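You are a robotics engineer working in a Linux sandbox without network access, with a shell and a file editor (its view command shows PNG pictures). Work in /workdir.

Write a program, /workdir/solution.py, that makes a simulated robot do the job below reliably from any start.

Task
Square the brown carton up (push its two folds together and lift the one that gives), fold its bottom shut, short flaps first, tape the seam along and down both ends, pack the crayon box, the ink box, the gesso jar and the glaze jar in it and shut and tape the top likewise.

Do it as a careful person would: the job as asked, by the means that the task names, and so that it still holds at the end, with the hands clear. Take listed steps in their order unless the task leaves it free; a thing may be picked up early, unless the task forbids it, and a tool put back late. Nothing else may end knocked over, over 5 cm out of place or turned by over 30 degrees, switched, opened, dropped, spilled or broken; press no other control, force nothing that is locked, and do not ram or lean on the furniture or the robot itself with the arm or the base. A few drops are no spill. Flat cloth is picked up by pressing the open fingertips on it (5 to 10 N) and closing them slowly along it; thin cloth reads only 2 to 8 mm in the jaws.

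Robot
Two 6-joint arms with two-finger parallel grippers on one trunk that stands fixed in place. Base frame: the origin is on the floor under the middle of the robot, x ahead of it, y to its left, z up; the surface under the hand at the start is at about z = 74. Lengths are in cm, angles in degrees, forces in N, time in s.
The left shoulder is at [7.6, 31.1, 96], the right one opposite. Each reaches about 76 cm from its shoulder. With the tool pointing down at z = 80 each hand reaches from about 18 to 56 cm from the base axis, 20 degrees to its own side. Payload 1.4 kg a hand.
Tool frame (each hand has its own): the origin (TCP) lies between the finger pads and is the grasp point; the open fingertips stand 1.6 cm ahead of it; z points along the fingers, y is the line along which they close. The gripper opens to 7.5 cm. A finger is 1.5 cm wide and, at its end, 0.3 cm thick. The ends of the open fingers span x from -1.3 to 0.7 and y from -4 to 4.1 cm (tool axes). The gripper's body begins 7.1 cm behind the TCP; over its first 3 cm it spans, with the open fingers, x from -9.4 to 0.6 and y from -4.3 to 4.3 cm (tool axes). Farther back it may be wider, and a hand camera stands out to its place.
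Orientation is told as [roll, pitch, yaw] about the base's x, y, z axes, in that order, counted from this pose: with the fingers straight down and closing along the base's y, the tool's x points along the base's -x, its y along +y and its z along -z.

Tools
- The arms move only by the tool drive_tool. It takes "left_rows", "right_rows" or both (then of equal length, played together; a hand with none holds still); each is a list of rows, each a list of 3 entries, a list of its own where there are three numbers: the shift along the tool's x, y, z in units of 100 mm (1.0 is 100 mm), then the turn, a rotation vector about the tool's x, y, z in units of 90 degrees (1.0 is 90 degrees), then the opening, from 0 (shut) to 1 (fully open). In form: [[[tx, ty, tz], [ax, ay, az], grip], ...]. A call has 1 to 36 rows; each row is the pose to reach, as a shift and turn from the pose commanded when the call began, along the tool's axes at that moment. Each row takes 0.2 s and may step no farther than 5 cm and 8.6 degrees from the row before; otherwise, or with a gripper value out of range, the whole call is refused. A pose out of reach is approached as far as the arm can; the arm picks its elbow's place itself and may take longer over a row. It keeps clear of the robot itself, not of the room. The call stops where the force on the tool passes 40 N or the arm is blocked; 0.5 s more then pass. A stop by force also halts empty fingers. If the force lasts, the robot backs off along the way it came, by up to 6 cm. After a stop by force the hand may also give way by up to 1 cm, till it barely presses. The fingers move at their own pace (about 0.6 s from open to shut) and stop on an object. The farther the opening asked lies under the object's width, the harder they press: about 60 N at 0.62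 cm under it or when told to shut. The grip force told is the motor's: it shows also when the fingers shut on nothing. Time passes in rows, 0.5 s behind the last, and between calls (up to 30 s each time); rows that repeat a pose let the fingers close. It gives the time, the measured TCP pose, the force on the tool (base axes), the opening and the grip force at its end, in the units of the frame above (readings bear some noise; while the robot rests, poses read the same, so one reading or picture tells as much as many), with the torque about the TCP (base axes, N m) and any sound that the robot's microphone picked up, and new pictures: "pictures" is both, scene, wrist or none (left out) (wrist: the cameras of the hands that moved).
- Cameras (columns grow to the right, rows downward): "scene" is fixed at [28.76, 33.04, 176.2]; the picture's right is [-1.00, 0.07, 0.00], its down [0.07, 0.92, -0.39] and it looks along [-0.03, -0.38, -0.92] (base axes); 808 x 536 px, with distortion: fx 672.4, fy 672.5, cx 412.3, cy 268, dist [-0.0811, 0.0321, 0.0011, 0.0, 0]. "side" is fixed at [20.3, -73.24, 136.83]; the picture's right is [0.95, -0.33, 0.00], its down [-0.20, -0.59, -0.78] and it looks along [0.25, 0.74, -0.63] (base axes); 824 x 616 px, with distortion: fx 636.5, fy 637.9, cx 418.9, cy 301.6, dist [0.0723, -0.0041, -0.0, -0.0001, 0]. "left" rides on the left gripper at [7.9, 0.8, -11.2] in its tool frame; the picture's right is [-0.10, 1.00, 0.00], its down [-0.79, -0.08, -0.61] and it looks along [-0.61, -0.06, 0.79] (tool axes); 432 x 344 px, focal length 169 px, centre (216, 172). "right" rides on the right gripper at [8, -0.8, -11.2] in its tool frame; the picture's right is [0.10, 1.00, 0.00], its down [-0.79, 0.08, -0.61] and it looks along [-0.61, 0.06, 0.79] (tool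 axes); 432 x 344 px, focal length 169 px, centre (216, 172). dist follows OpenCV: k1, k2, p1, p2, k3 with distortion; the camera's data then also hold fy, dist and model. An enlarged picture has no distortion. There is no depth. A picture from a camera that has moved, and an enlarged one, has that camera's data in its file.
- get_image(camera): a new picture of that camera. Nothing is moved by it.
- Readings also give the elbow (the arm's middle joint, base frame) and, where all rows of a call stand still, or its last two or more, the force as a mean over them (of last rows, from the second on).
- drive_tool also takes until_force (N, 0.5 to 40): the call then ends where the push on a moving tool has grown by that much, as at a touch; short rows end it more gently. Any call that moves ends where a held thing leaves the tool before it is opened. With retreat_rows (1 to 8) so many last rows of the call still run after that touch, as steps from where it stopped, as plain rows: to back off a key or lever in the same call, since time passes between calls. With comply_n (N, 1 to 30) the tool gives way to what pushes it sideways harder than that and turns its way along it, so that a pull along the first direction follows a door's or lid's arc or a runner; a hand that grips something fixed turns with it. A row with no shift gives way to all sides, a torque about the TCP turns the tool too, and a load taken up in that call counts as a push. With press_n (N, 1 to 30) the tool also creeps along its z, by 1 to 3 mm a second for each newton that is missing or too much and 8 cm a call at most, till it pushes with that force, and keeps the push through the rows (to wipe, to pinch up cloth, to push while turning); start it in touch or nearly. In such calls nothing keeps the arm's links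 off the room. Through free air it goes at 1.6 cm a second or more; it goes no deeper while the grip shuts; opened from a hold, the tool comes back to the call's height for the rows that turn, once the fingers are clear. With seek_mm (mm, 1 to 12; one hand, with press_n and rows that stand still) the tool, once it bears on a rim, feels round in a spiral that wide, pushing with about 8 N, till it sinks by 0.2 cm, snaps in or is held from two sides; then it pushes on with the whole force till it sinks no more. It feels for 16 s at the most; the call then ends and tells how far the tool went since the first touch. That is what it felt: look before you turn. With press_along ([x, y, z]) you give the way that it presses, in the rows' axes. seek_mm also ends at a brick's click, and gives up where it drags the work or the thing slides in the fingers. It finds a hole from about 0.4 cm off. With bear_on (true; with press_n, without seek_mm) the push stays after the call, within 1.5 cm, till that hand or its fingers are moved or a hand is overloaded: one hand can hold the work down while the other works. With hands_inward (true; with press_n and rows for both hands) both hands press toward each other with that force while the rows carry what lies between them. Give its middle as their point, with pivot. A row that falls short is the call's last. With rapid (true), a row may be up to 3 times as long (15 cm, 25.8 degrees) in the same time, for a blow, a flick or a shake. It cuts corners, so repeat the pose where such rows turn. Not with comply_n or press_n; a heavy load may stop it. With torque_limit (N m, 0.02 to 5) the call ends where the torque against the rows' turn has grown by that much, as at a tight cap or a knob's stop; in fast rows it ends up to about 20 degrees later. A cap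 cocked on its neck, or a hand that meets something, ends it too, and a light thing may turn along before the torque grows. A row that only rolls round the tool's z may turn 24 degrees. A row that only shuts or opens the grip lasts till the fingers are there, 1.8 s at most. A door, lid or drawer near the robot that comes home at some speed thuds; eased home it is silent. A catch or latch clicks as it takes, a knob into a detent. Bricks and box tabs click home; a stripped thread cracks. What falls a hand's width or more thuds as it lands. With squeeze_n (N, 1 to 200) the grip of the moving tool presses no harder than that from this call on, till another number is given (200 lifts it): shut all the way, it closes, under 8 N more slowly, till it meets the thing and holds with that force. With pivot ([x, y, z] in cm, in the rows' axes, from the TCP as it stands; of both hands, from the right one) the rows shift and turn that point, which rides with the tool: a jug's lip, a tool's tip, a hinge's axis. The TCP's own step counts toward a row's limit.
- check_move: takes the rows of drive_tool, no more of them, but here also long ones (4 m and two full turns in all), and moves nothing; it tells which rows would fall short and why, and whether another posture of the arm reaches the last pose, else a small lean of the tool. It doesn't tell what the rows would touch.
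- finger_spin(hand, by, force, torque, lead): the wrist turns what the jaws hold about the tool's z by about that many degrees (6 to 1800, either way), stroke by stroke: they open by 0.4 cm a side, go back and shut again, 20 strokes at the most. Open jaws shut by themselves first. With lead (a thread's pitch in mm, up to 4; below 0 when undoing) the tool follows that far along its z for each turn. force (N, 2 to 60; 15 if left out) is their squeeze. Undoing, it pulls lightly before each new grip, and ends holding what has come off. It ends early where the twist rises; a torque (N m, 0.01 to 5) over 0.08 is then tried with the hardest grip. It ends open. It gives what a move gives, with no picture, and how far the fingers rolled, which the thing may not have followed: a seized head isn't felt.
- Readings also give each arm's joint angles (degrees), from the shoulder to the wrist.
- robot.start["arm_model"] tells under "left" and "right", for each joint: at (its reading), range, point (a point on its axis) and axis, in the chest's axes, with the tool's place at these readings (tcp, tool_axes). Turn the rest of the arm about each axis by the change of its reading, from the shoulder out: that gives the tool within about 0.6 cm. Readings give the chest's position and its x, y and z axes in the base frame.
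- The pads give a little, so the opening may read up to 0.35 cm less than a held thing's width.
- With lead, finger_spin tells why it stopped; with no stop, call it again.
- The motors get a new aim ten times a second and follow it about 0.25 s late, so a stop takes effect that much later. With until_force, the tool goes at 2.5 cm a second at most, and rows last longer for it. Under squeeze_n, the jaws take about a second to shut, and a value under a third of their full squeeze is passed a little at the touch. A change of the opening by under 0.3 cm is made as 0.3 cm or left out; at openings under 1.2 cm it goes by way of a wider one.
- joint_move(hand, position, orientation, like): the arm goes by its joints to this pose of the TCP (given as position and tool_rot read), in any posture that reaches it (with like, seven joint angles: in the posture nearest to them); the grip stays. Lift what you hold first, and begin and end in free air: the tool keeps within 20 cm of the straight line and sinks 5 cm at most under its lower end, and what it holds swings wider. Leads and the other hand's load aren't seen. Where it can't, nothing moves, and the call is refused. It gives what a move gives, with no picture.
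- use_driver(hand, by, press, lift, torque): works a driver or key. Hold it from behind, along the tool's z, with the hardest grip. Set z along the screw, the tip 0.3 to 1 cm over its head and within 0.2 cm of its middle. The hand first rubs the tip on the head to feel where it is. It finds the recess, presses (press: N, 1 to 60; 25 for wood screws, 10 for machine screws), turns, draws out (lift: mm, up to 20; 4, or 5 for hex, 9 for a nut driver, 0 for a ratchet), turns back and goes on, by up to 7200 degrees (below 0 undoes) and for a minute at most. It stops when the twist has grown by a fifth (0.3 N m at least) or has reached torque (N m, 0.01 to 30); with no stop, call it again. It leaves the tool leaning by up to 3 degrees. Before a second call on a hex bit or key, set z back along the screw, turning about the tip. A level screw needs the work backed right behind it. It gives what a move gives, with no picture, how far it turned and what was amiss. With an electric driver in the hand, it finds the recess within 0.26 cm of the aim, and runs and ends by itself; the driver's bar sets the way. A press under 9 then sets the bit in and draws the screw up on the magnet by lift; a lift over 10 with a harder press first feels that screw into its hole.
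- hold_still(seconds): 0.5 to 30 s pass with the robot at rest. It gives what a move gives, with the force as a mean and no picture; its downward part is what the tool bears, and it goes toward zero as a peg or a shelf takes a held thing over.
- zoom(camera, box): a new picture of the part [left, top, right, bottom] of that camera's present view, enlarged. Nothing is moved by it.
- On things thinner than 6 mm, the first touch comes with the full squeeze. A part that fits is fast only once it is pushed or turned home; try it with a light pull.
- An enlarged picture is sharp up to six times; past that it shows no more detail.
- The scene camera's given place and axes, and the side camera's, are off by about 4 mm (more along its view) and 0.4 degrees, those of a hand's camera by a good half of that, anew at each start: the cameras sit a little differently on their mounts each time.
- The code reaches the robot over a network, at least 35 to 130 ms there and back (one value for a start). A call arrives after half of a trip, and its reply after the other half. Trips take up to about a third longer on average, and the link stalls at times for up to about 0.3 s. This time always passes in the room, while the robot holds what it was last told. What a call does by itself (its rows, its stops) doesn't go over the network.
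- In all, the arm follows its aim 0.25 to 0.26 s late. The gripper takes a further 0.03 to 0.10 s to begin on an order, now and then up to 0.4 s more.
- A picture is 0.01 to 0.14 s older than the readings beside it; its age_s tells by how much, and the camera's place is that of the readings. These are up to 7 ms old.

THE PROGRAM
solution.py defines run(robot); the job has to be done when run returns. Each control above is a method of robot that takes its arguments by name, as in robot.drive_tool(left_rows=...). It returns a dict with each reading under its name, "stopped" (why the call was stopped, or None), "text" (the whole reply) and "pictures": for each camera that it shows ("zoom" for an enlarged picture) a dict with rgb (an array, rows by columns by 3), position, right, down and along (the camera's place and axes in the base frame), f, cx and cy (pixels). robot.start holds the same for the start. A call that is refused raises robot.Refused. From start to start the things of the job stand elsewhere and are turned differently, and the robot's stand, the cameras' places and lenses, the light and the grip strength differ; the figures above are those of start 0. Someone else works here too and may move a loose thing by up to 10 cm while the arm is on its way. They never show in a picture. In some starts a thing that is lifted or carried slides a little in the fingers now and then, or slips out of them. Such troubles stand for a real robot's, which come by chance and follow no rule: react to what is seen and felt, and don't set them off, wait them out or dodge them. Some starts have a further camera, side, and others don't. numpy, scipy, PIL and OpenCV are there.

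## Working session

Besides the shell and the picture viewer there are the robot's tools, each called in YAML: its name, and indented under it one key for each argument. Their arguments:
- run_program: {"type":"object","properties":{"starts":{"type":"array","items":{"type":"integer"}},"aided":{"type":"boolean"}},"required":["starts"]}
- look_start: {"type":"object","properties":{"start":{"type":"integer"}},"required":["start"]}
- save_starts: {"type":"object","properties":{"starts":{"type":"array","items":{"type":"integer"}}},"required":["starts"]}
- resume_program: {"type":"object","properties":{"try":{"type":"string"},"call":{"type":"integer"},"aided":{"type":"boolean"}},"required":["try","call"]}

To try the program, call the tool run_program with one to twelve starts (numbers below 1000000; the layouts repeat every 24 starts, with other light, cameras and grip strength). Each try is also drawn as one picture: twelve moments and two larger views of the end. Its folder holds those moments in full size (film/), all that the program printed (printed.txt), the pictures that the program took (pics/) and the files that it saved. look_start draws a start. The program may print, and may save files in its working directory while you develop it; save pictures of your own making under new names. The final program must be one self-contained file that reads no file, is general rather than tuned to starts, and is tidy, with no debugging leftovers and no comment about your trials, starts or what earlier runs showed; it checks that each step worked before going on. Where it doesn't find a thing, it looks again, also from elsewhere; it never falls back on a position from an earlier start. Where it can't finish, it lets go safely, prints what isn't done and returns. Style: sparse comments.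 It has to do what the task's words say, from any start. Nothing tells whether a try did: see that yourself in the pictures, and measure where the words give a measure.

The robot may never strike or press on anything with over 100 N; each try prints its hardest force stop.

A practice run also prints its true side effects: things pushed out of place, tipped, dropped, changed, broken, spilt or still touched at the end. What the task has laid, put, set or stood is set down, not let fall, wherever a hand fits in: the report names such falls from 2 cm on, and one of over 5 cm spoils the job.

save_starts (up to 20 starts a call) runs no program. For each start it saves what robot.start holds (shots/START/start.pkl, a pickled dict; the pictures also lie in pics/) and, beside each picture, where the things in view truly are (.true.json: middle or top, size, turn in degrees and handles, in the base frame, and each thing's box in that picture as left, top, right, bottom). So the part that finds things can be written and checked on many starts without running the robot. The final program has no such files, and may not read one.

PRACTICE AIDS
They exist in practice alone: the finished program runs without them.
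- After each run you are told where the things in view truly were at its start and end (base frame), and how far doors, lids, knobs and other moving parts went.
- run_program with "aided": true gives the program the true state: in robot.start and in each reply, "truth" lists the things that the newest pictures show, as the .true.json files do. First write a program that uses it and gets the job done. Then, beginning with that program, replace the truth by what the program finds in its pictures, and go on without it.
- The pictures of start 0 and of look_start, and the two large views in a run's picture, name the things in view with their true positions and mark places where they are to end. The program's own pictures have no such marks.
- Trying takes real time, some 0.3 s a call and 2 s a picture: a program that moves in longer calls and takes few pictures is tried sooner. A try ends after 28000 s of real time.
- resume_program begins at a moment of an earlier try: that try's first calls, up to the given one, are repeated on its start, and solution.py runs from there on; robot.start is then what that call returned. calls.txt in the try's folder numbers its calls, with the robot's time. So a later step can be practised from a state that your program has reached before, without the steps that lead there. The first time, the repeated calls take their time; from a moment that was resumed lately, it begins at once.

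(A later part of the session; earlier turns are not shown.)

```bash
cd /workdir; cat src/e_things.py src/f_bench.py
```

```text
# ---------------------------------------------------------------- the things

class Thing:
    """Something that rests on the table. Its state `x` begins with x, y, yaw and the table's height.

    `width` is what the jaws read on it, `balls` cover it, and `weight` is a force with the point where it acts.
    """

    def __init__(self, name, solids, colour, top, spin, width=0.0, balls=None, weight=(1.0, ZERO), rest=np.eye(4)):
        self.name, self.solids, self.colour, self.top, self.spin = name, solids, colour, top, spin
        self.width, self.balls, self.weight, self.rest = width, balls, weight, rest
        self.length = max((np.ptp(solid.edges[:, 0]) for solid in solids), default=0)
        self.x = np.zeros(4)
        self.steps = [1, 1, spin, 0]

    def frame(self, x=None):
        x = self.x if x is None else x
        return level([x[0], x[1], x[3]], x[2])

    def parts(self, x=None):
        return [(solid, self.frame(x) @ self.rest) for solid in self.solids]

    def shape(self, x=None, screens=()):
        return Shape(self.parts(x), screens)

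    def fit(self, views, reach, turn, screens=(), steps=None):
        """The state near the known one that suits the pictures best, and how well it does."""
        build = lambda x: self.shape(x, screens)
        views = clearest(build(self.x), views, 5)
        x = sweep(build, self.x, views[:3], reach, turn if self.spin else 0, self.spin or 1)
        x = refine(build, x, views, steps or self.steps)
        edge, colour, sight = build(x).quality(views)
        return x, edge * (sight > 0.25) + 0.25 * min(colour, 0)


def box(name, size, colour):
    """The ways in which a box can rest: flat, and on its side."""
    ways = []
    for half in np.array([size, np.take(size, [0, 2, 1])]) / 2:
        balls = beads(half * [-0.6, 0, 1], half * [0.6, 0, 1], half[1:].max(), 3)
        ways.append(Thing(name, [slab(half * [-1, -1, 0], half * [1, 1, 2], colour, 0.5)], colour, 2 * half[2], 10, 2 * half[1], balls))
    return ways


def jar(name, colour):
    """The ways in which a jar can rest: upright, and on its side."""
    return [Thing(name, [drum((0, 0), 2.5, 0, 4, colour, 0.5)], colour, 4.0, 0, 5.0, np.array([(0, 0, 2, 2.7)])),
            Thing(name, [drum((0, 0), 2.5, -2, 2, None, 0.5)], colour, 5.0, 10, 4.0, np.array([(0, 0, 2.5, 2.7)]),
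                  rest=pose(2.5 * EZ, rot(EX, 90)))]


class Leaflet(Thing):
    def __init__(self):
        super().__init__('leaflet', [slab((0, -21, -0.3), (30.2, 21, 0), None, 1.5)], None, 26.2, 3)

    def frame(self, x=None):
        return super().frame(x) @ pose(R=rot(EY, -60))


# The tape gun as it lies, from under the middle of its roll; x runs from the handle toward the roller.
HANDLE, ROLLER, ROLLER_RADIUS = np.array([-12.6, -2.6, 2.8]), np.array([10.55, -6.0, 2.8]), 1.15


def tape_gun():
    solids = [slab(HANDLE - [6.4, 0.98, 1.55], HANDLE + [6.4, 0.98, 1.7], 'red', 0.7), drum((0, 0), 5.35, 0.4, 5.2, 'tape', 0.7),
              drum((0, 0), 3.77, 0.3, 5.3, 'red', 0.7), drum(ROLLER[:2], ROLLER_RADIUS, 0.35, 5.25, 'dark', 0.5)]
    balls = np.array([(x, -2.6, 2.8, 2.0) for x in (-17.4, -14.6, -11.6, -8.6, -5.6)]
                     + [(3 * cos(a), 3 * sin(a), 2.8, 2.9) for a in range(0, 360, 52)]
                     + [(*p, z, 1.5) for p in ((6.4, -4.1), (6.4, -1.6), (10.3, -5.6)) for z in (1.3, 4.2)] + [(9.4, -3.4, 1.1, 1.1)])
    return Thing('tape gun', solids, 'red', 5.3, 4, 2.0, balls, (4.8, np.array([-2.6, -1.1, 2.8])))


def goods():
    return [box('crayon box', (10.5, 5.0, 2.4), 'blue'), box('ink box', (9.5, 4.5, 3.6), 'red'),
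            jar('gesso jar', 'white'), jar('glaze jar', 'yellow')]


LENGTH, WIDTH, HEIGHT, FLAP, BOARD = 22.0, 16.0, 10.1, 8.0, 0.35
FAR, RIGHT, NEAR, LEFT = range(4)
SHORT, LONG = (LEFT, RIGHT), (NEAR, FAR)
WALLS = {size: slab((0, -HEIGHT / 2, 0), (size, HEIGHT / 2, BOARD), 'card', 1.0) for size in (LENGTH, WIDTH)}
FLAPS = {size: slab((0.3, 0, 0), (size - 0.3, FLAP, BOARD), 'card', 1.0) for size in (LENGTH, WIDTH)}


class Carton(Thing):
    """Its state goes on with the corner's angle (90 is square) and how far each upper flap is folded in.

    While it lies on its side, the flaps that point away from the robot count as the upper ones.
    """

    def __init__(self):
        super().__init__('carton', [], 'card', 1.0, 3)
        self.x = np.array([0, 0, 0, 0, 2.0, 0, 0, 0, 0])
        self.lying, self.lower = True, np.zeros(4)
        self.steps = [1, 1, 3, 0, 4, 0, 0, 0, 0]

    def frame(self, x=None):
        """About its middle: y along it, z through it toward the upper flaps."""
        x = self.x if x is None else x
        if self.lying:
            return super().frame(x) @ pose((BOARD + WIDTH / 2 * sin(x[4])) * EZ, rot(EY, 90))
        return super().frame(x) @ pose((HEIGHT / 2 + max(BOARD, FLAP * cos(self.lower[FAR]))) * EZ)

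    def rim(self):
        return self.frame() @ pose(HEIGHT / 2 * EZ)

    def parts(self, x=None):
        x = self.x if x is None else x
        across = np.array([-sin(x[4]), -cos(x[4]), 0]) * WIDTH
        T, start, parts = self.frame(x), (LENGTH * EY - across) / 2, []
        for side, size, up, down in zip((-LENGTH * EY, across, LENGTH * EY, -across), (LENGTH, WIDTH) * 2, x[5:], self.lower):
            wall = T @ pose(start, np.column_stack([unit(side), -EZ, np.cross(EZ, unit(side))]))
            hinge = HEIGHT / 2 - (BOARD if size == WIDTH else 0)
            parts += [(WALLS[size], wall), (FLAPS[size], wall @ pose([0, hinge, 0], rot(EX, -down))),
                      (FLAPS[size], wall @ pose([size, -hinge, 0], rot(EZ, 180) @ rot(EX, -up)))]
            start = start + side
        return parts

    def bent(self, flaps, angle):
        """Its shape with some upper flaps at another angle."""
        x = self.x.copy()
        x[[5 + flap for flap in flaps]] = angle
        return self.shape(x)

    def scan(self, views, flaps, angles):
        """Sets these upper flaps to whichever of the angles suits the pictures best."""
        self.x[[5 + flap for flap in flaps]] = max(angles, key=lambda angle: self.bent(flaps, angle).explains(views))

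    def tip_over(self):
        if self.lying:
            self.x[4:], self.lower = [180 - self.x[4], *self.lower], self.x[5:].copy()
        self.lying = not self.lying


# ---------------------------------------------------------------- the bench: what is where

UNSEEN = [Block(np.eye(4), [15, -100, 0], [150, 100, 80]), Block(pose([53, 0, 74], rot(EY, 30)), [0, -60, 0], [20, 25, 34])]
FOUND = 0.3


def best(options, merit, enough):
    """The first option that is good enough, else the best one, each with its merit before it."""
    found = (-np.inf, None)
    for option in options:
        found = max(found, (merit(option), option), key=lambda entry: entry[0])
        if found[0] >= enough:
            break
    return found


def choose(options, merit, enough, what):
    value, option = best(options, merit, enough)
    if value < -1:
        raise Trouble(f'there is no room or reach to {what}')
    return option


class Touched:
    """A shape that the fingertips may touch, and the rest of the arm not."""

    def __init__(self, shape):
        self.gap = lambda balls: shape.gap(balls[balls[:, 3] > 1.05])


class Bench:
    def __init__(self, robot):
        self.rig = Rig(robot)
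        self.carton, self.gun, self.leaflet, self.loose = Carton(), tape_gun(), Leaflet(), [ways[0] for ways in goods()]
        self.table, self.mat, self.front = 74.0, None, None

    def survey(self):
        views = calibrate(self.rig, UNSEEN)
        votes, grid = colour_plan(views, 'mat', self.table)
        cells = np.argwhere(ndimage.binary_opening(votes > 0.6))[:, ::-1].astype(np.int32)
        if len(cells) < 300:
            raise Trouble('the mat is not to be seen')
        self.mat = cv2.fillConvexPoly(np.zeros(votes.shape, np.uint8), cv2.convexHull(cells), 1) > 0
        self.front = grid[self.mat][:, 0].min()
        things = [self.carton, self.gun, *self.loose]
        for thing in things:
            self.discover(thing, views)
        self.table = np.median([thing.fit(views, 0, 0, steps=[*thing.steps[:3], 1])[0][3] for thing in things[1:]]) + 0.05
        self.leaflet.x[:2] = self.front + 31, grid[self.mat][:, 1].mean()
        for thing in things + [self.leaflet]:
            thing.x[3] = self.table
        self.leaflet.x, quality = self.leaflet.fit(views, 12, 15)
        if quality < FOUND:
            self.see(self.leaflet)

    def others(self, thing):
        return [other for other in [self.carton, self.gun, *self.loose] if other is not thing and other.x[3]]

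    def fit(self, thing, views, reach, turn):
        """Like the thing's own fit, but minding what hides it and where the others are."""
        x, quality = thing.fit(views, reach, turn, self.carton.parts() if self.carton in self.others(thing) else [])
        return x, quality * all(norm(x[:2] - other.x[:2]) > 3 for other in self.others(thing) if other is not self.carton)

    def discover(self, thing, views):
        """Seeks a thing all over the table, by its colour first."""
        middle = np.array([self.front + 16, -15, self.table])
        for attempt in range(3):
            votes, grid = colour_plan(views, thing.colour, self.table + thing.top)
            for other in self.others(thing):
                votes[(norm(grid[:, :, None] - other.shape().faces[::2, :2]) < 2).any(2)] = 0
            votes = ndimage.uniform_filter(votes * (0.4 + self.mat), (24, 30) if thing is self.carton else 5)
            fits = []
            for _ in range(4):
                thing.x[:4] = *grid.reshape(-1, 2)[votes.argmax()], 0, self.table
                votes[norm(grid - thing.x[:2]) < 7] = 0
                fits.append(self.fit(thing, views, *((7, 60) if thing is self.carton else (3.5, 180))))
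                thing.x, quality = max(fits, key=lambda entry: entry[1])
                if quality > 1.5 * FOUND:
                    break
            if quality > FOUND:
                return
            views = views + self.look_round(middle + [0, 25 * (-1) ** attempt, 0], 45, 30 * attempt)
        raise Trouble(f'the {thing.name} is not to be seen')

    def blocks(self, carton=True):
        """What a travelling hand keeps clear of: the table with all that is low, the leaflet and the carton."""
        if not self.leaflet.x[3]:
            return UNSEEN
        K = self.carton.frame()
        outline = at(inv(K), self.carton.shape().edges)
        blocks = [Block(np.eye(4), [self.front - 3, -100, 0], [150, 100, self.table + 5]), self.board()]
        return blocks + [Block(K, outline.min(0), outline.max(0))] * carton

    def board(self):
        return Block(self.leaflet.frame(), [0, -21, -25], [30.2, 21, 0])

    def neighbours(self, *others):
        """What a working hand keeps clear of."""
        return [self.board()] + [thing.shape() for thing in [self.gun, self.carton, *self.loose] if thing not in others]

    def merit(self, side, poses, blocks, grip=0.0, other=None, load=None):
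        """The least room, in cm, that these poses leave to the blocks and to the joints' ends."""
        arm = self.rig.arm[side]
        return min(min(arm.margin(q) / 3 - 1, self.rig.clearance(side, q, blocks, other, grip, load)) for q in map(arm.joints, poses))

    def travel(self, side, T):
        self.rig.travel(side, T, self.blocks())

    def watch(self, side, target, home, slants=(45, 35, 55, 25), glance=0):
        """Takes a hand to where its camera sees the target from about the bearing `home`, by `glance` to its left."""
        rig, blocks, other = self.rig, self.blocks(), self.rig.balls(OTHER[side]) + [0, 0, 0, 5]
        options = [tool(target + far * rot(EZ, way) @ rot(EY, slant)[:, 2], way + 180 - glance, slant - 14, point=rig.mount[side][:3, 3])
                   for way in home + np.array([0, 20, -20, 45, -45, 75, -75]) for slant in slants for far in (40, 34, 46, 28)]
        room, T = best(options, lambda T: self.merit(side, [T], blocks, rig.grip[side], other), 3)
        self.travel(side, T if room > 0 else PARK[side])

    def look(self, target, radius):
        """Pictures from each camera that has the target before it."""
        rig, views = self.rig, []
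        for camera, lens in rig.lens.items():
            view = lens.at(rig.camera_pose(camera))
            if (abs(view.pixels(target) / view.size - 0.5) < 0.5).all() and (camera == 'scene' or norm(view.eye - target) < 60):
                views.append(rig.view(camera, target, radius))
        return views or [rig.view('scene')]

    def look_round(self, target, radius, swerve=0):
        for side in SIGN:
            if self.rig.load[side] is None and norm(self.rig.arm[side].base - target) < 78:
                self.watch(side, target, bearing(self.rig.arm[side].base - target) - SIGN[side] * (20 - swerve))
        return self.look(target, radius)

    def see(self, thing, reach=11, views=None):
        """Finds a thing near where it was, if need be from elsewhere. Returns the pictures that showed it."""
        middle = thing.shape().middle
        radius = reach + norm(thing.shape().edges - middle).max() * 0.8
        views = views or self.look(middle, radius)
        for swerve in (0, 40, -30, None):
            x, quality = self.fit(thing, views, reach, 20 if swerve == 0 else 60)
            if quality > FOUND:
                thing.x = x
                return views
            if swerve is not None:
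                views = self.look_round(middle, radius + 10, swerve)
        if not thing.colour:
            raise Trouble(f'the {thing.name} is not to be seen')
        self.discover(thing, views + [self.rig.view('scene')])
        return views

    def park(self, *sides):
        for side in sides:
            self.travel(side, PARK[side])

    def hover(self, thing, poses):
        """Takes hands to their poses(), which depend on where the thing is, until it is seen to have stayed there."""
        for _ in range(4):
            before, aims = thing.frame(), poses()
            for side, T in aims.items():
                self.travel(side, T)
            self.see(thing)
            shift, turn = apart(before, thing.frame())
            if shift < 2 and turn < 10:
                for side, T in poses().items():
                    if np.max(np.array(apart(self.rig.aim(side), T)) / [2, 10]) > 1:
                        self.travel(side, T)
                return
        raise Trouble(f'the {thing.name} does not stay in its place')

    def inspect(self, flaps=(), corner=False):
        """Looks the carton over, with the hands out of the way, and measures the angles named."""
        carton = self.carton
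        views = self.look_round(carton.shape().middle, 28)
        if corner:
            fits = []
            for carton.x[4] in (90, 70, 45, 20, 2):
                fits.append(carton.fit(views, 12, 21))
            carton.x = max(fits, key=lambda entry: entry[1])[0]
        carton.x = carton.fit(views, 9, 21)[0]
        for flap in flaps:
            carton.scan(views, [flap], np.arange(-18, 95, 4))
        self.see(carton, 2, views)
        return views

    def spots(self, depth, wish=(41, -12), yaws=(0,)):
        """Places (x, y, yaw) near the wish that leave the squared carton room, the best first. `depth` is its size from front to back."""
        others = np.vstack([thing.shape().edges for thing in [self.gun, self.leaflet, *self.loose]])
        others = others[others[:, 2] < self.table + 5.5]

        def worth(p):
            beyond = abs(at(inv(level([*p[:2], 0], p[2])), others)[:, :2]) - np.array([depth, LENGTH + 1]) / 2
            room = (norm(np.maximum(beyond, 0)) + np.minimum(beyond.max(1), 0)).min()
            return 4 * min(room, 2) + 0.6 * min(room, 4.5) + 1.5 * min(p[0] - 7.5 - self.front, 0) - 0.4 * norm(p[:2] - wish)

        places = sorted(np.array(list(product(np.arange(35.0, 54), np.arange(-28.0, -4, 1.5), yaws))), key=worth, reverse=True)
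        return [p for p in places[:100 * len(yaws)] if worth(p) > worth(places[0]) - 5]

    def withdraw(self):
        """Opens the jaws a little and backs empty hands away from what they may touch."""
        rig = self.rig
        for side in SIGN:
            T = rig.tcp(side)
            if rig.load[side] is None and rig.clearance(side, rig.arm[side].joints(T), self.blocks()) < 1:
                rig.jaws(side, min(1.0, max(rig.grip[side], rig.width(side) / SPAN + 0.15)))
                options = [moved(T, 3 * unit(rise * EZ - T[:3, 2])) for rise in (0.3, 1, 0)]
                rig.glide({side: T}, {side: max(options, key=lambda T: self.merit(side, [T], []))}, cm=1.5)
```

```bash
cd /workdir; cat src/g_fold.py src/h_hold.py
```

```text
# ---------------------------------------------------------------- squaring, turning and folding

# The corner of the shut fingertips that leads when a hand leans outward.
LEAD = {side: np.array([0.6, -0.3 * sign, 1.6]) for side, sign in SIGN.items()}
TIP_CORNER = 0.28
# Card springs back less the longer it has been held bent.
CREASE = 8.0
note = lambda *a: None


class Folder(Bench):
    fold_trim, taped = 0.3, False

    def push(self, side, T, force, point):
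        return self.rig.arm[side].pushing(T, (force, point))

    def square(self):
        """Squeezes the two folds together, follows the right one up and bends it well past square."""
        rig, carton = self.rig, self.carton
        first, error = (2.0 if carton.x[4] < 7 else carton.x[4]), dict.fromkeys(SIGN, 0.0)
        left_fold = lambda: level(np.r_[carton.x[:2], self.table], carton.x[2]) @ pose((LENGTH + WIDTH * cos(first)) / 2 * EY)

        def fold(side, corner):
            if side == 'left':
                return np.array([0, np.interp(corner, [10, 90], [0, 0.3]), np.interp(corner, [70, 105], [0.42, 0.55])])
            wall = WIDTH - np.interp(corner, [20, 60], [0, 0.4])
            return np.array([0, -LENGTH - wall * cos(corner), BOARD + wall * sin(corner) + self.fold_trim])

        def finger(side, W, corner, out, up, stance):
            along, lean, pitch = stance
            lean += np.interp(corner, [70, 105], [0, 42 - lean]) * (side == 'left')
            p = fold(side, corner) + [along, SIGN[side] * out, up + error[side]]
            return W @ pose(p, rot(EX, -SIGN[side] * lean)) @ tool(ZERO, pitch=pitch, point=LEAD[side])

        def choose_stance():
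            blocks, places = self.neighbours(carton), ((first, 1, 0), (first, 1, 8), (75, 0, 0))
            room = lambda stance: min(self.merit(side, [finger(side, left_fold(), *place, stance) for place in places], blocks) for side in SIGN)
            return choose([(along, lean, pitch) for lean in (28, 22) for pitch in (23, 35) for along in (0, -2, 2, -4, 4)],
                          room, 0.3, 'take the folds')

        def squeezing(W, corner, most=16.0):
            diagonal = fold('left', corner) - fold('right', corner)
            moment = min(12 + corner, 70)
            force = min(most, moment * norm(diagonal) / (LENGTH * WIDTH * sin(corner))) * unit(diagonal)
            if corner > 100:
                way = unit(unit(diagonal) + np.interp(corner, [100, 125], [0, 1]) * (np.array([0, 0.3, -1]) - unit(diagonal)))
                force = way * moment / WIDTH / (way @ [0, sin(corner), cos(corner)])
            forces = {'left': -force[1] * EY, 'right': force}
            return {side: self.push(side, finger(side, W, corner, 0, 0, stance), W[:3, :3] @ forces[side], LEAD[side]) for side in SIGN}

        def tip(side):
            return at(inv(W) @ rig.tcp(side), LEAD[side]) - error[side] * EZ

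        rig.grip = dict.fromkeys(SIGN, 0.0)
        self.hover(carton, lambda: {side: finger(side, left_fold(), first, 1, 8, choose_stance()) for side in SIGN})
        W, stance = left_fold(), choose_stance()
        beside = lambda out, up: {side: finger(side, W, first, out, up, stance) for side in SIGN}
        rig.glide(beside(1, 3), beside(1, 0.8), cm=1.5)
        low = [side for side in SIGN if fold(side, first)[2] < 2]
        for depth in (0.3, 0.1):
            sunk = {side: finger(side, W, first, 1, TIP_CORNER - depth - fold(side, first)[2], stance) for side in low}
            rig.glide({side: self.push(side, sunk[side], -3 * EZ, LEAD[side]) for side in low}, cm=0.4, rest=1)
            error.update({side: error[side] + tip(side)[2] - TIP_CORNER for side in low})
            note('touch', error, rig.now['left_contact_force'], rig.now['right_contact_force'])
        rig.glide(beside(1, 0.5))
        trims = rig.settle(beside(0.6, 0), LEAD)
        note('settled', tip('left'), tip('right'), trims)
        rig.glide({side: moved(T, trims[side]) for side, T in beside(-0.8, 0).items()}, cm=0.3, rest=1)
        note('touching', tip('left'), tip('right'))
        W = W @ pose(EY * np.mean([tip(side)[1] - fold(side, first)[1] for side in SIGN]))
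        half = max(first, 45)
        corners = [first] + [a for a in (3, 4, 5, 6, 7, 8.5, 10, 13, 16, 20, 24, 28, 32, 36, 40, 45) if a > first]
        opening = [squeezing(W, first, 4)] + [squeezing(W, a, min(16, 9 + a)) for a in corners]
        rig.glide(*opening, cm=0.7, rest=1)
        slack = norm(tip('left') - tip('right')) - norm(fold('left', half) - fold('right', half))
        note('slack', slack)
        if not -4.5 < slack < 1.4:
            rig.glide(*(opening[::-2] if slack > 0 else []), beside(1.5, 0.5), cm=1)
            self.fold_trim += 0.2 if slack > 0 else -0.25
            raise Trouble('the carton did not give' if slack > 0 else 'a fingertip slipped off its fold')
        x, y, _ = self.spots(2 * FLAP + HEIGHT)[0]
        goal = level([x, min(y + LENGTH / 2, W[1, 3] - 5 * (first < 45)), self.table])
        carton.x[:5] = x, goal[1, 3] - LENGTH / 2, 0, self.table, 90
        rig.glide(*[squeezing(moved(blend(W, goal, s), 0.6 * EZ), half) for s in np.linspace(0, 1, 8)], cm=1, deg=3)
        rig.glide(*[squeezing(goal, a) for a in np.linspace(half, 105, 24)], cm=1, rest=1)
        rig.glide(*[{'left': finger('left', goal, 105, out, up, stance)} for out, up in ((0.5, 0.3), (5, 5), (10, 9))], cm=1.5)
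        rig.glide(*[{'right': squeezing(goal, a)['right']} for a in np.linspace(105, 135, 14)], cm=1)
        rig.wait(CREASE)
        back = [blend(finger('right', goal, a, 0, 0, stance), squeezing(goal, a)['right'], (a - 85) / 75) for a in np.linspace(135, 85, 16)]
        rig.glide(*[{'right': T} for T in back + [finger('right', goal, 75, 2, 2, stance)]], cm=1.2)

    def turn(self, goals, tipping):
        """Takes the carton between two fingertips to one of the goals (x, y, yaw), if told so tipping it away from the robot."""
        rig, carton = self.rig, self.carton
        outline = at(inv(carton.frame()), carton.shape().edges)
        balance = (cos(carton.x[5:]).mean() - cos(carton.lower).mean()) * 1.25 * EZ
        hold = balance if not tipping else balance - 4.2 * carton.frame()[:3, :3].T @ rot(EZ, carton.x[2]) @ EX
        squeeze, blocks = 7, self.neighbours(carton)

        def hand(side, goal, stance, s, out, lift, force=0.0):
            (pitch, last_pitch), lean, swing = stance
            x, y, yaw = carton.x[:3] + s * (goal - carton.x[:3])
            R = rot(EZ, yaw) @ rot(EY, 90 * s * tipping) @ rot(EZ, -carton.x[2]) @ carton.frame()[:3, :3]
            K, sign = pose([x, y, self.table - (outline @ R[2]).min() + lift], R), SIGN[side]
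            # Set a little askew, the fingertips keep an untaped carton from folding flat again.
            p = hold + sign * np.array([0.5 * (not self.taped), LENGTH / 2 + BOARD + out, 0])
            T = tool(at(K, p), yaw * (1 - swing), pitch + s * (last_pitch - pitch), -sign * lean, sign * 12, LEAD[side])
            return self.push(side, T, -sign * force * R[:, 1], LEAD[side])

        def stance(side, goal):
            pitches = [(62, -5), (62, 5), (55, 5), (70, 15), (62, 20), (62, 30)] if tipping else [(30, 30), (45, 45), (15, 15), (45, 20), (20, 45)]
            places = [(0, 4, 4), (0, 3, 0), (1, 3, 0)] + [(s, 0, 0.7, squeeze) for s in np.linspace(0, 1, 5)]
            room = lambda stance: self.merit(side, [hand(side, goal, stance, *place) for place in places], blocks)
            return best(product(pitches, (40, 33, 48), (0, 0.4)), room, 0.7)

        rig.grip = dict.fromkeys(SIGN, 0.0)
        goal = choose(goals[:24:2], lambda goal: min(stance(side, goal)[0] for side in SIGN), 0.7, 'take the carton')
        self.hover(carton, lambda: {side: hand(side, goal, stance(side, goal)[1], 0, 4, 4) for side in SIGN})
        stances = {side: stance(side, goal)[1] for side in SIGN}
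        note('stances', goal, *stances.values())
        hands = lambda *where: {side: hand(side, goal, stances[side], *where) for side in SIGN}
        rig.glide(hands(0, 2.5, 0), cm=1.5)
        rig.glide(hands(0, 0, 0), hands(0, 0, 0, squeeze), cm=0.6, rest=1)
        if abs(norm(np.subtract(*[at(rig.tcp(side), LEAD[side]) for side in SIGN])) - LENGTH) > 2.2:
            raise Trouble('the fingertips missed the carton')
        way = [hands(s, 0, min(0.7, 7 * s) * tipping, squeeze) for s in np.linspace(0, 1, 17)[1:]]
        end = [hands(1, 0, -0.2, squeeze), hands(1, 0, 0), hands(1, 3, 0)]
        carton.x[:3] = goal
        if tipping:
            carton.tip_over()
        rig.glide(*way, cm=1.2, deg=4)
        rig.glide(*end[:2], cm=0.5)
        rig.glide(*end[2:], cm=1)

    def fold_short_flaps(self):
        """Bends both short flaps in at once, so that the carton stays put, and far enough for them to stay there."""
        rig, carton = self.rig, self.carton
        first, last, rest = min(carton.x[5 + flap] for flap in SHORT), 122, 70

        def finger(side, stance, angle, off=0.0, up=0.0, force=0.0):
            sign, rim = SIGN[side], carton.rim()
            pitch, lean, across = stance
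            lean += np.interp(angle, [-40, 0, 120], [30, 15, 0])
            along, normal = np.array([0, -sign * sin(angle), cos(angle)]), np.array([0, sign * cos(angle), sin(angle)])
            point = TIP + 0.6 * max(sin(angle), 0) * EX
            p = [across, sign * LENGTH / 2, up - BOARD] + 6.3 * along + (BOARD + off) * normal
            return self.push(side, rim @ tool(p, 0, pitch, -sign * lean, point=point), -force * rim[:3, :3] @ normal, point)

        def stance(side):
            blocks = self.neighbours(carton)
            shapes = {a: blocks + [Touched(carton.bent(SHORT, a))] for a in np.linspace(0, last, 4)}
            room = lambda stance: min(self.merit(side, [finger(side, stance, first, 4), finger(side, stance, rest - 20, 0, 6)], blocks),
                                      *(self.merit(side, [finger(side, stance, a)], shapes[a]) for a in shapes))
            return choose(product((30, 22, 38, 46), (17, 25, 33), (1, 2.5, -0.5)), room, 0.4, 'bend the short flaps')

        rig.grip = dict.fromkeys(SIGN, 0.0)
        self.hover(carton, lambda: {side: finger(side, stance(side), first, 4) for side in SIGN})
        stances = {side: stance(side) for side in SIGN}
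        note('stances', *stances.values())
        fingers = lambda *where: {side: finger(side, stances[side], *where) for side in SIGN}
        sweep = [fingers(a, 0, 0, min(0.04 * (a - first), 3)) for a in np.arange(last, first, -8)[::-1]]
        rig.glide(fingers(first, 4), *sweep, cm=1.2)
        rig.wait(CREASE)
        rig.glide(*[fingers(a) for a in np.linspace(last, rest - 20, 5)[1:]], fingers(rest - 20, 0, 6), cm=1.5)
        carton.x[[5 + flap for flap in SHORT]] = rest

    def flap_pinch(self, rim, flap, tilt, angle, out=0.0):
        """The left hand round the left end of a long flap."""
        sign = 1 if flap == FAR else -1
        F = rim @ pose([sign * (WIDTH - BOARD) / 2, 0, 0], rot(EY, -sign * angle))
        return F @ pose([0, 9 + out, 5.5], rot(EX, tilt) @ axes(-EY, -EZ)) @ pose(-TIP)

    def flap_tilt(self, rim, flap, blocks, first=0.0):
        """The room that the best tilt of that hand leaves, and the tilt."""
        places = (first, 6), (first, 0), (42, 6), (60, 0), (78, 0)
        room = lambda tilt: self.merit('left', [self.flap_pinch(rim, flap, tilt, *place) for place in places], blocks, 0.5)
        return best((20, 28, 35, 42) if flap == FAR else (10, 20, 28, 35), room, 1)

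    def fold_long_flap(self, flap, pick_goal=None):
        """Bends a long flap in over the short ones; if told so, then draws the carton by it to pick_goal(tilt)."""
        rig, carton = self.rig, self.carton
        first, tilt = carton.x[5 + flap], lambda: self.flap_tilt(carton.rim(), flap, self.neighbours(carton), first)[1]
        pinch = lambda angle, out=0.0: {'left': self.flap_pinch(carton.rim(), flap, chosen, angle, out)}
        holder = lambda back: {'right': carton.rim() @ tool([2.3, 0, -1.2], 0, 28, point=TIP + [0.6, 0, back])}
        holding = max(carton.x[5 + FAR], carton.x[5 + NEAR]) < 25
        rig.grip = {'left': 0.5, 'right': 1.0}
        self.hover(carton, lambda: {'left': self.flap_pinch(carton.rim(), flap, tilt(), first, 6), **(holder(11.5) if holding else {})})
        chosen = tilt()
        goal = pick_goal(chosen) if pick_goal else None
        note('tilt', chosen, goal)
        rig.glide(pinch(first), cm=1.5)
        if not 0.05 < rig.jaws('left', 0.0, squeeze_n=40) < 0.9:
            raise Trouble('the fingers missed the flap')
        if holding:
            rig.glide(holder(6), cm=2)
            rig.glide(holder(0), cm=0.7)
            rig.glide(*map(pinch, np.linspace(first, 47, 8)), cm=0.7)
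            rig.glide(holder(13), cm=2)
        rig.glide(*map(pinch, np.linspace(47 if holding else first, 78, 8)), cm=0.7)
        rig.wait(CREASE)
        rig.glide(*map(pinch, np.linspace(78, 42, 6)), cm=0.8)
        carton.x[5 + flap] = 42
        if goal is not None:
            stations, start = [], carton.x[:3].copy()
            for s in np.linspace(0, 1, 9):
                carton.x[:3] = start + s * (goal - start)
                stations.append(pinch(42))
            rig.glide(*stations, cm=1.2, deg=3, rest=1)
        rig.jaws('left', 0.3)
        rig.glide(pinch(42, 6), cm=1.5)


# ---------------------------------------------------------------- picking up and setting down

def backed(T):
    """The pose from which a grip is approached."""
    return moved(T, 4 * EZ - 4 * T[:3, 2])


class Handler(Folder):
    def __init__(self, robot):
        super().__init__(robot)
        self.held = {}

    def opening(self, thing):
        return min(1.0, (thing.width + 3.2) / SPAN)

    def grip_room(self, side, thing, grip, blocks, x=None):
        T = thing.frame(x) @ grip
        above = carried(T, PALM)[:, 2] - PALM[:, 3] - self.table
        return min(above.min(), self.merit(side, [T, backed(T), moved(T, 8 * EZ)], blocks, self.opening(thing), load=PALM[:0]))

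    def hold(self, side, thing, grip):
        self.held[side] = thing, grip
        self.rig.load[side] = carried(inv(grip), thing.balls)
        self.rig.weight[side] = thing.weight[0] * EZ, at(inv(grip), thing.weight[1])

    def unload(self, side):
        self.held.pop(side, None)
        self.rig.load[side], self.rig.weight[side] = None, (ZERO, ZERO)

    def holds(self, side):
        return side in self.held and self.rig.width(side) > self.held[side][0].width - 1.2

    def check_hold(self, side):
        if not self.holds(side):
            raise Trouble(f'the {self.held[side][0].name} slipped out of the fingers')

    def grasp(self, side, thing, pick_grip):
        """Shuts the jaws on a thing; pick_grip() gives the hand's pose in its frame, for where it is now."""
        rig = self.rig
        self.park(OTHER[side])
        rig.grip[side] = self.opening(thing)
        self.hover(thing, lambda: {side: backed(thing.frame() @ pick_grip())})
        grip = pick_grip()
        T = thing.frame() @ grip
        rig.glide({side: backed(T)}, {side: moved(T, 2.5 * EZ)}, cm=1.5, rest=1)
        rig.settle({side: T}, {side: TIP}, 0.15)
        if not -0.7 < rig.jaws(side, 0.0, squeeze_n=200 if thing is self.gun else 45) - thing.width < 0.9:
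            raise Trouble(f'the fingers missed the {thing.name}')
        self.hold(side, thing, grip)
        return grip

    def lift(self, side):
        T = self.rig.aim(side)
        self.rig.glide({side: moved(T, 2 * EZ)}, cm=0.4, deg=2, rest=1)
        self.check_hold(side)
        self.rig.glide({side: moved(T, 8 * EZ)}, cm=1.5)
        self.check_hold(side)

    def let_go(self, side, opening):
        self.unload(side)
        self.rig.glide({side: self.rig.tcp(side)}, rest=1)
        self.rig.jaws(side, opening)

    def set_down(self, side, x=None):
        """Sets what the hand holds on the table, by default where it came from."""
        rig, (thing, grip) = self.rig, self.held[side]
        T = thing.frame(x) @ grip
        self.travel(side, moved(T, 8 * EZ))
        rig.glide({side: moved(T, 2 * EZ)}, cm=1.5)
        self.check_hold(side)
        rig.glide({side: moved(T, -0.3 * EZ)}, cm=0.4, rest=1)
        self.let_go(side, self.opening(thing))
        thing.x = thing.x if x is None else x.copy()
        rig.glide({side: moved(T, 3 * EZ)}, {side: backed(T)}, cm=1.5)

    def recover(self):
        """Frees both hands, backs them away from what they may touch, and finds what has slipped from them."""
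        fallen = [self.held[side][0] for side in self.held if not self.holds(side)]
        for side, (thing, grip) in list(self.held.items()):
            if thing in fallen:
                thing.x[:2] = (self.rig.stop[side] @ inv(grip))[:2, 3]
                self.unload(side)
        self.withdraw()
        for side in list(self.held):
            self.set_down(side)
        for thing in fallen:
            self.find_fallen(thing)

    def find_fallen(self, thing):
        self.rig.wait(2)
        if thing is self.gun:
            return self.see(thing)
        for swerve in (0, 40, -30):
            views = self.look_round(np.r_[thing.x[:2], self.table], 30, swerve)
            self.carton.x = self.carton.fit(views, 4, 9)[0]
            ways = next(ways for ways in goods() if ways[0].name == thing.name)
            self.loose.remove(thing)
            for way in ways:
                way.x = thing.x.copy()
                way.x, way.quality = self.fit(way, views, 14, 90)
            found = max(ways, key=lambda way: way.quality)
            note('fallen', [(way.x, way.quality) for way in ways])
            self.loose.insert(0, found if found.quality > 1.5 * FOUND else thing)
            if found.quality > 1.5 * FOUND:
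                return
            if self.inside(thing):
                return self.loose.remove(thing)
        self.see(thing)

    def inside(self, thing):
        """Whether the thing's colour is seen in the carton."""
        floor = Thing.frame(self.carton)
        self.park('left')
        self.watch('right', floor[:3, 3], bearing(self.rig.arm['right'].base - floor[:3, 3]), (3, 10))
        view = self.rig.view('right', floor[:3, 3], 16)
        X, Y = np.mgrid[-7.5:8:0.5, -10.5:11:0.5]
        layer = view.colour('pale' if thing.colour == 'white' else thing.colour)
        area = (view.sample(layer, at(floor, np.dstack([X, Y, np.full(X.shape, 3.5)]))) > 0).sum() / 4
        note('inside', thing.name, area)
        return area > 5
```

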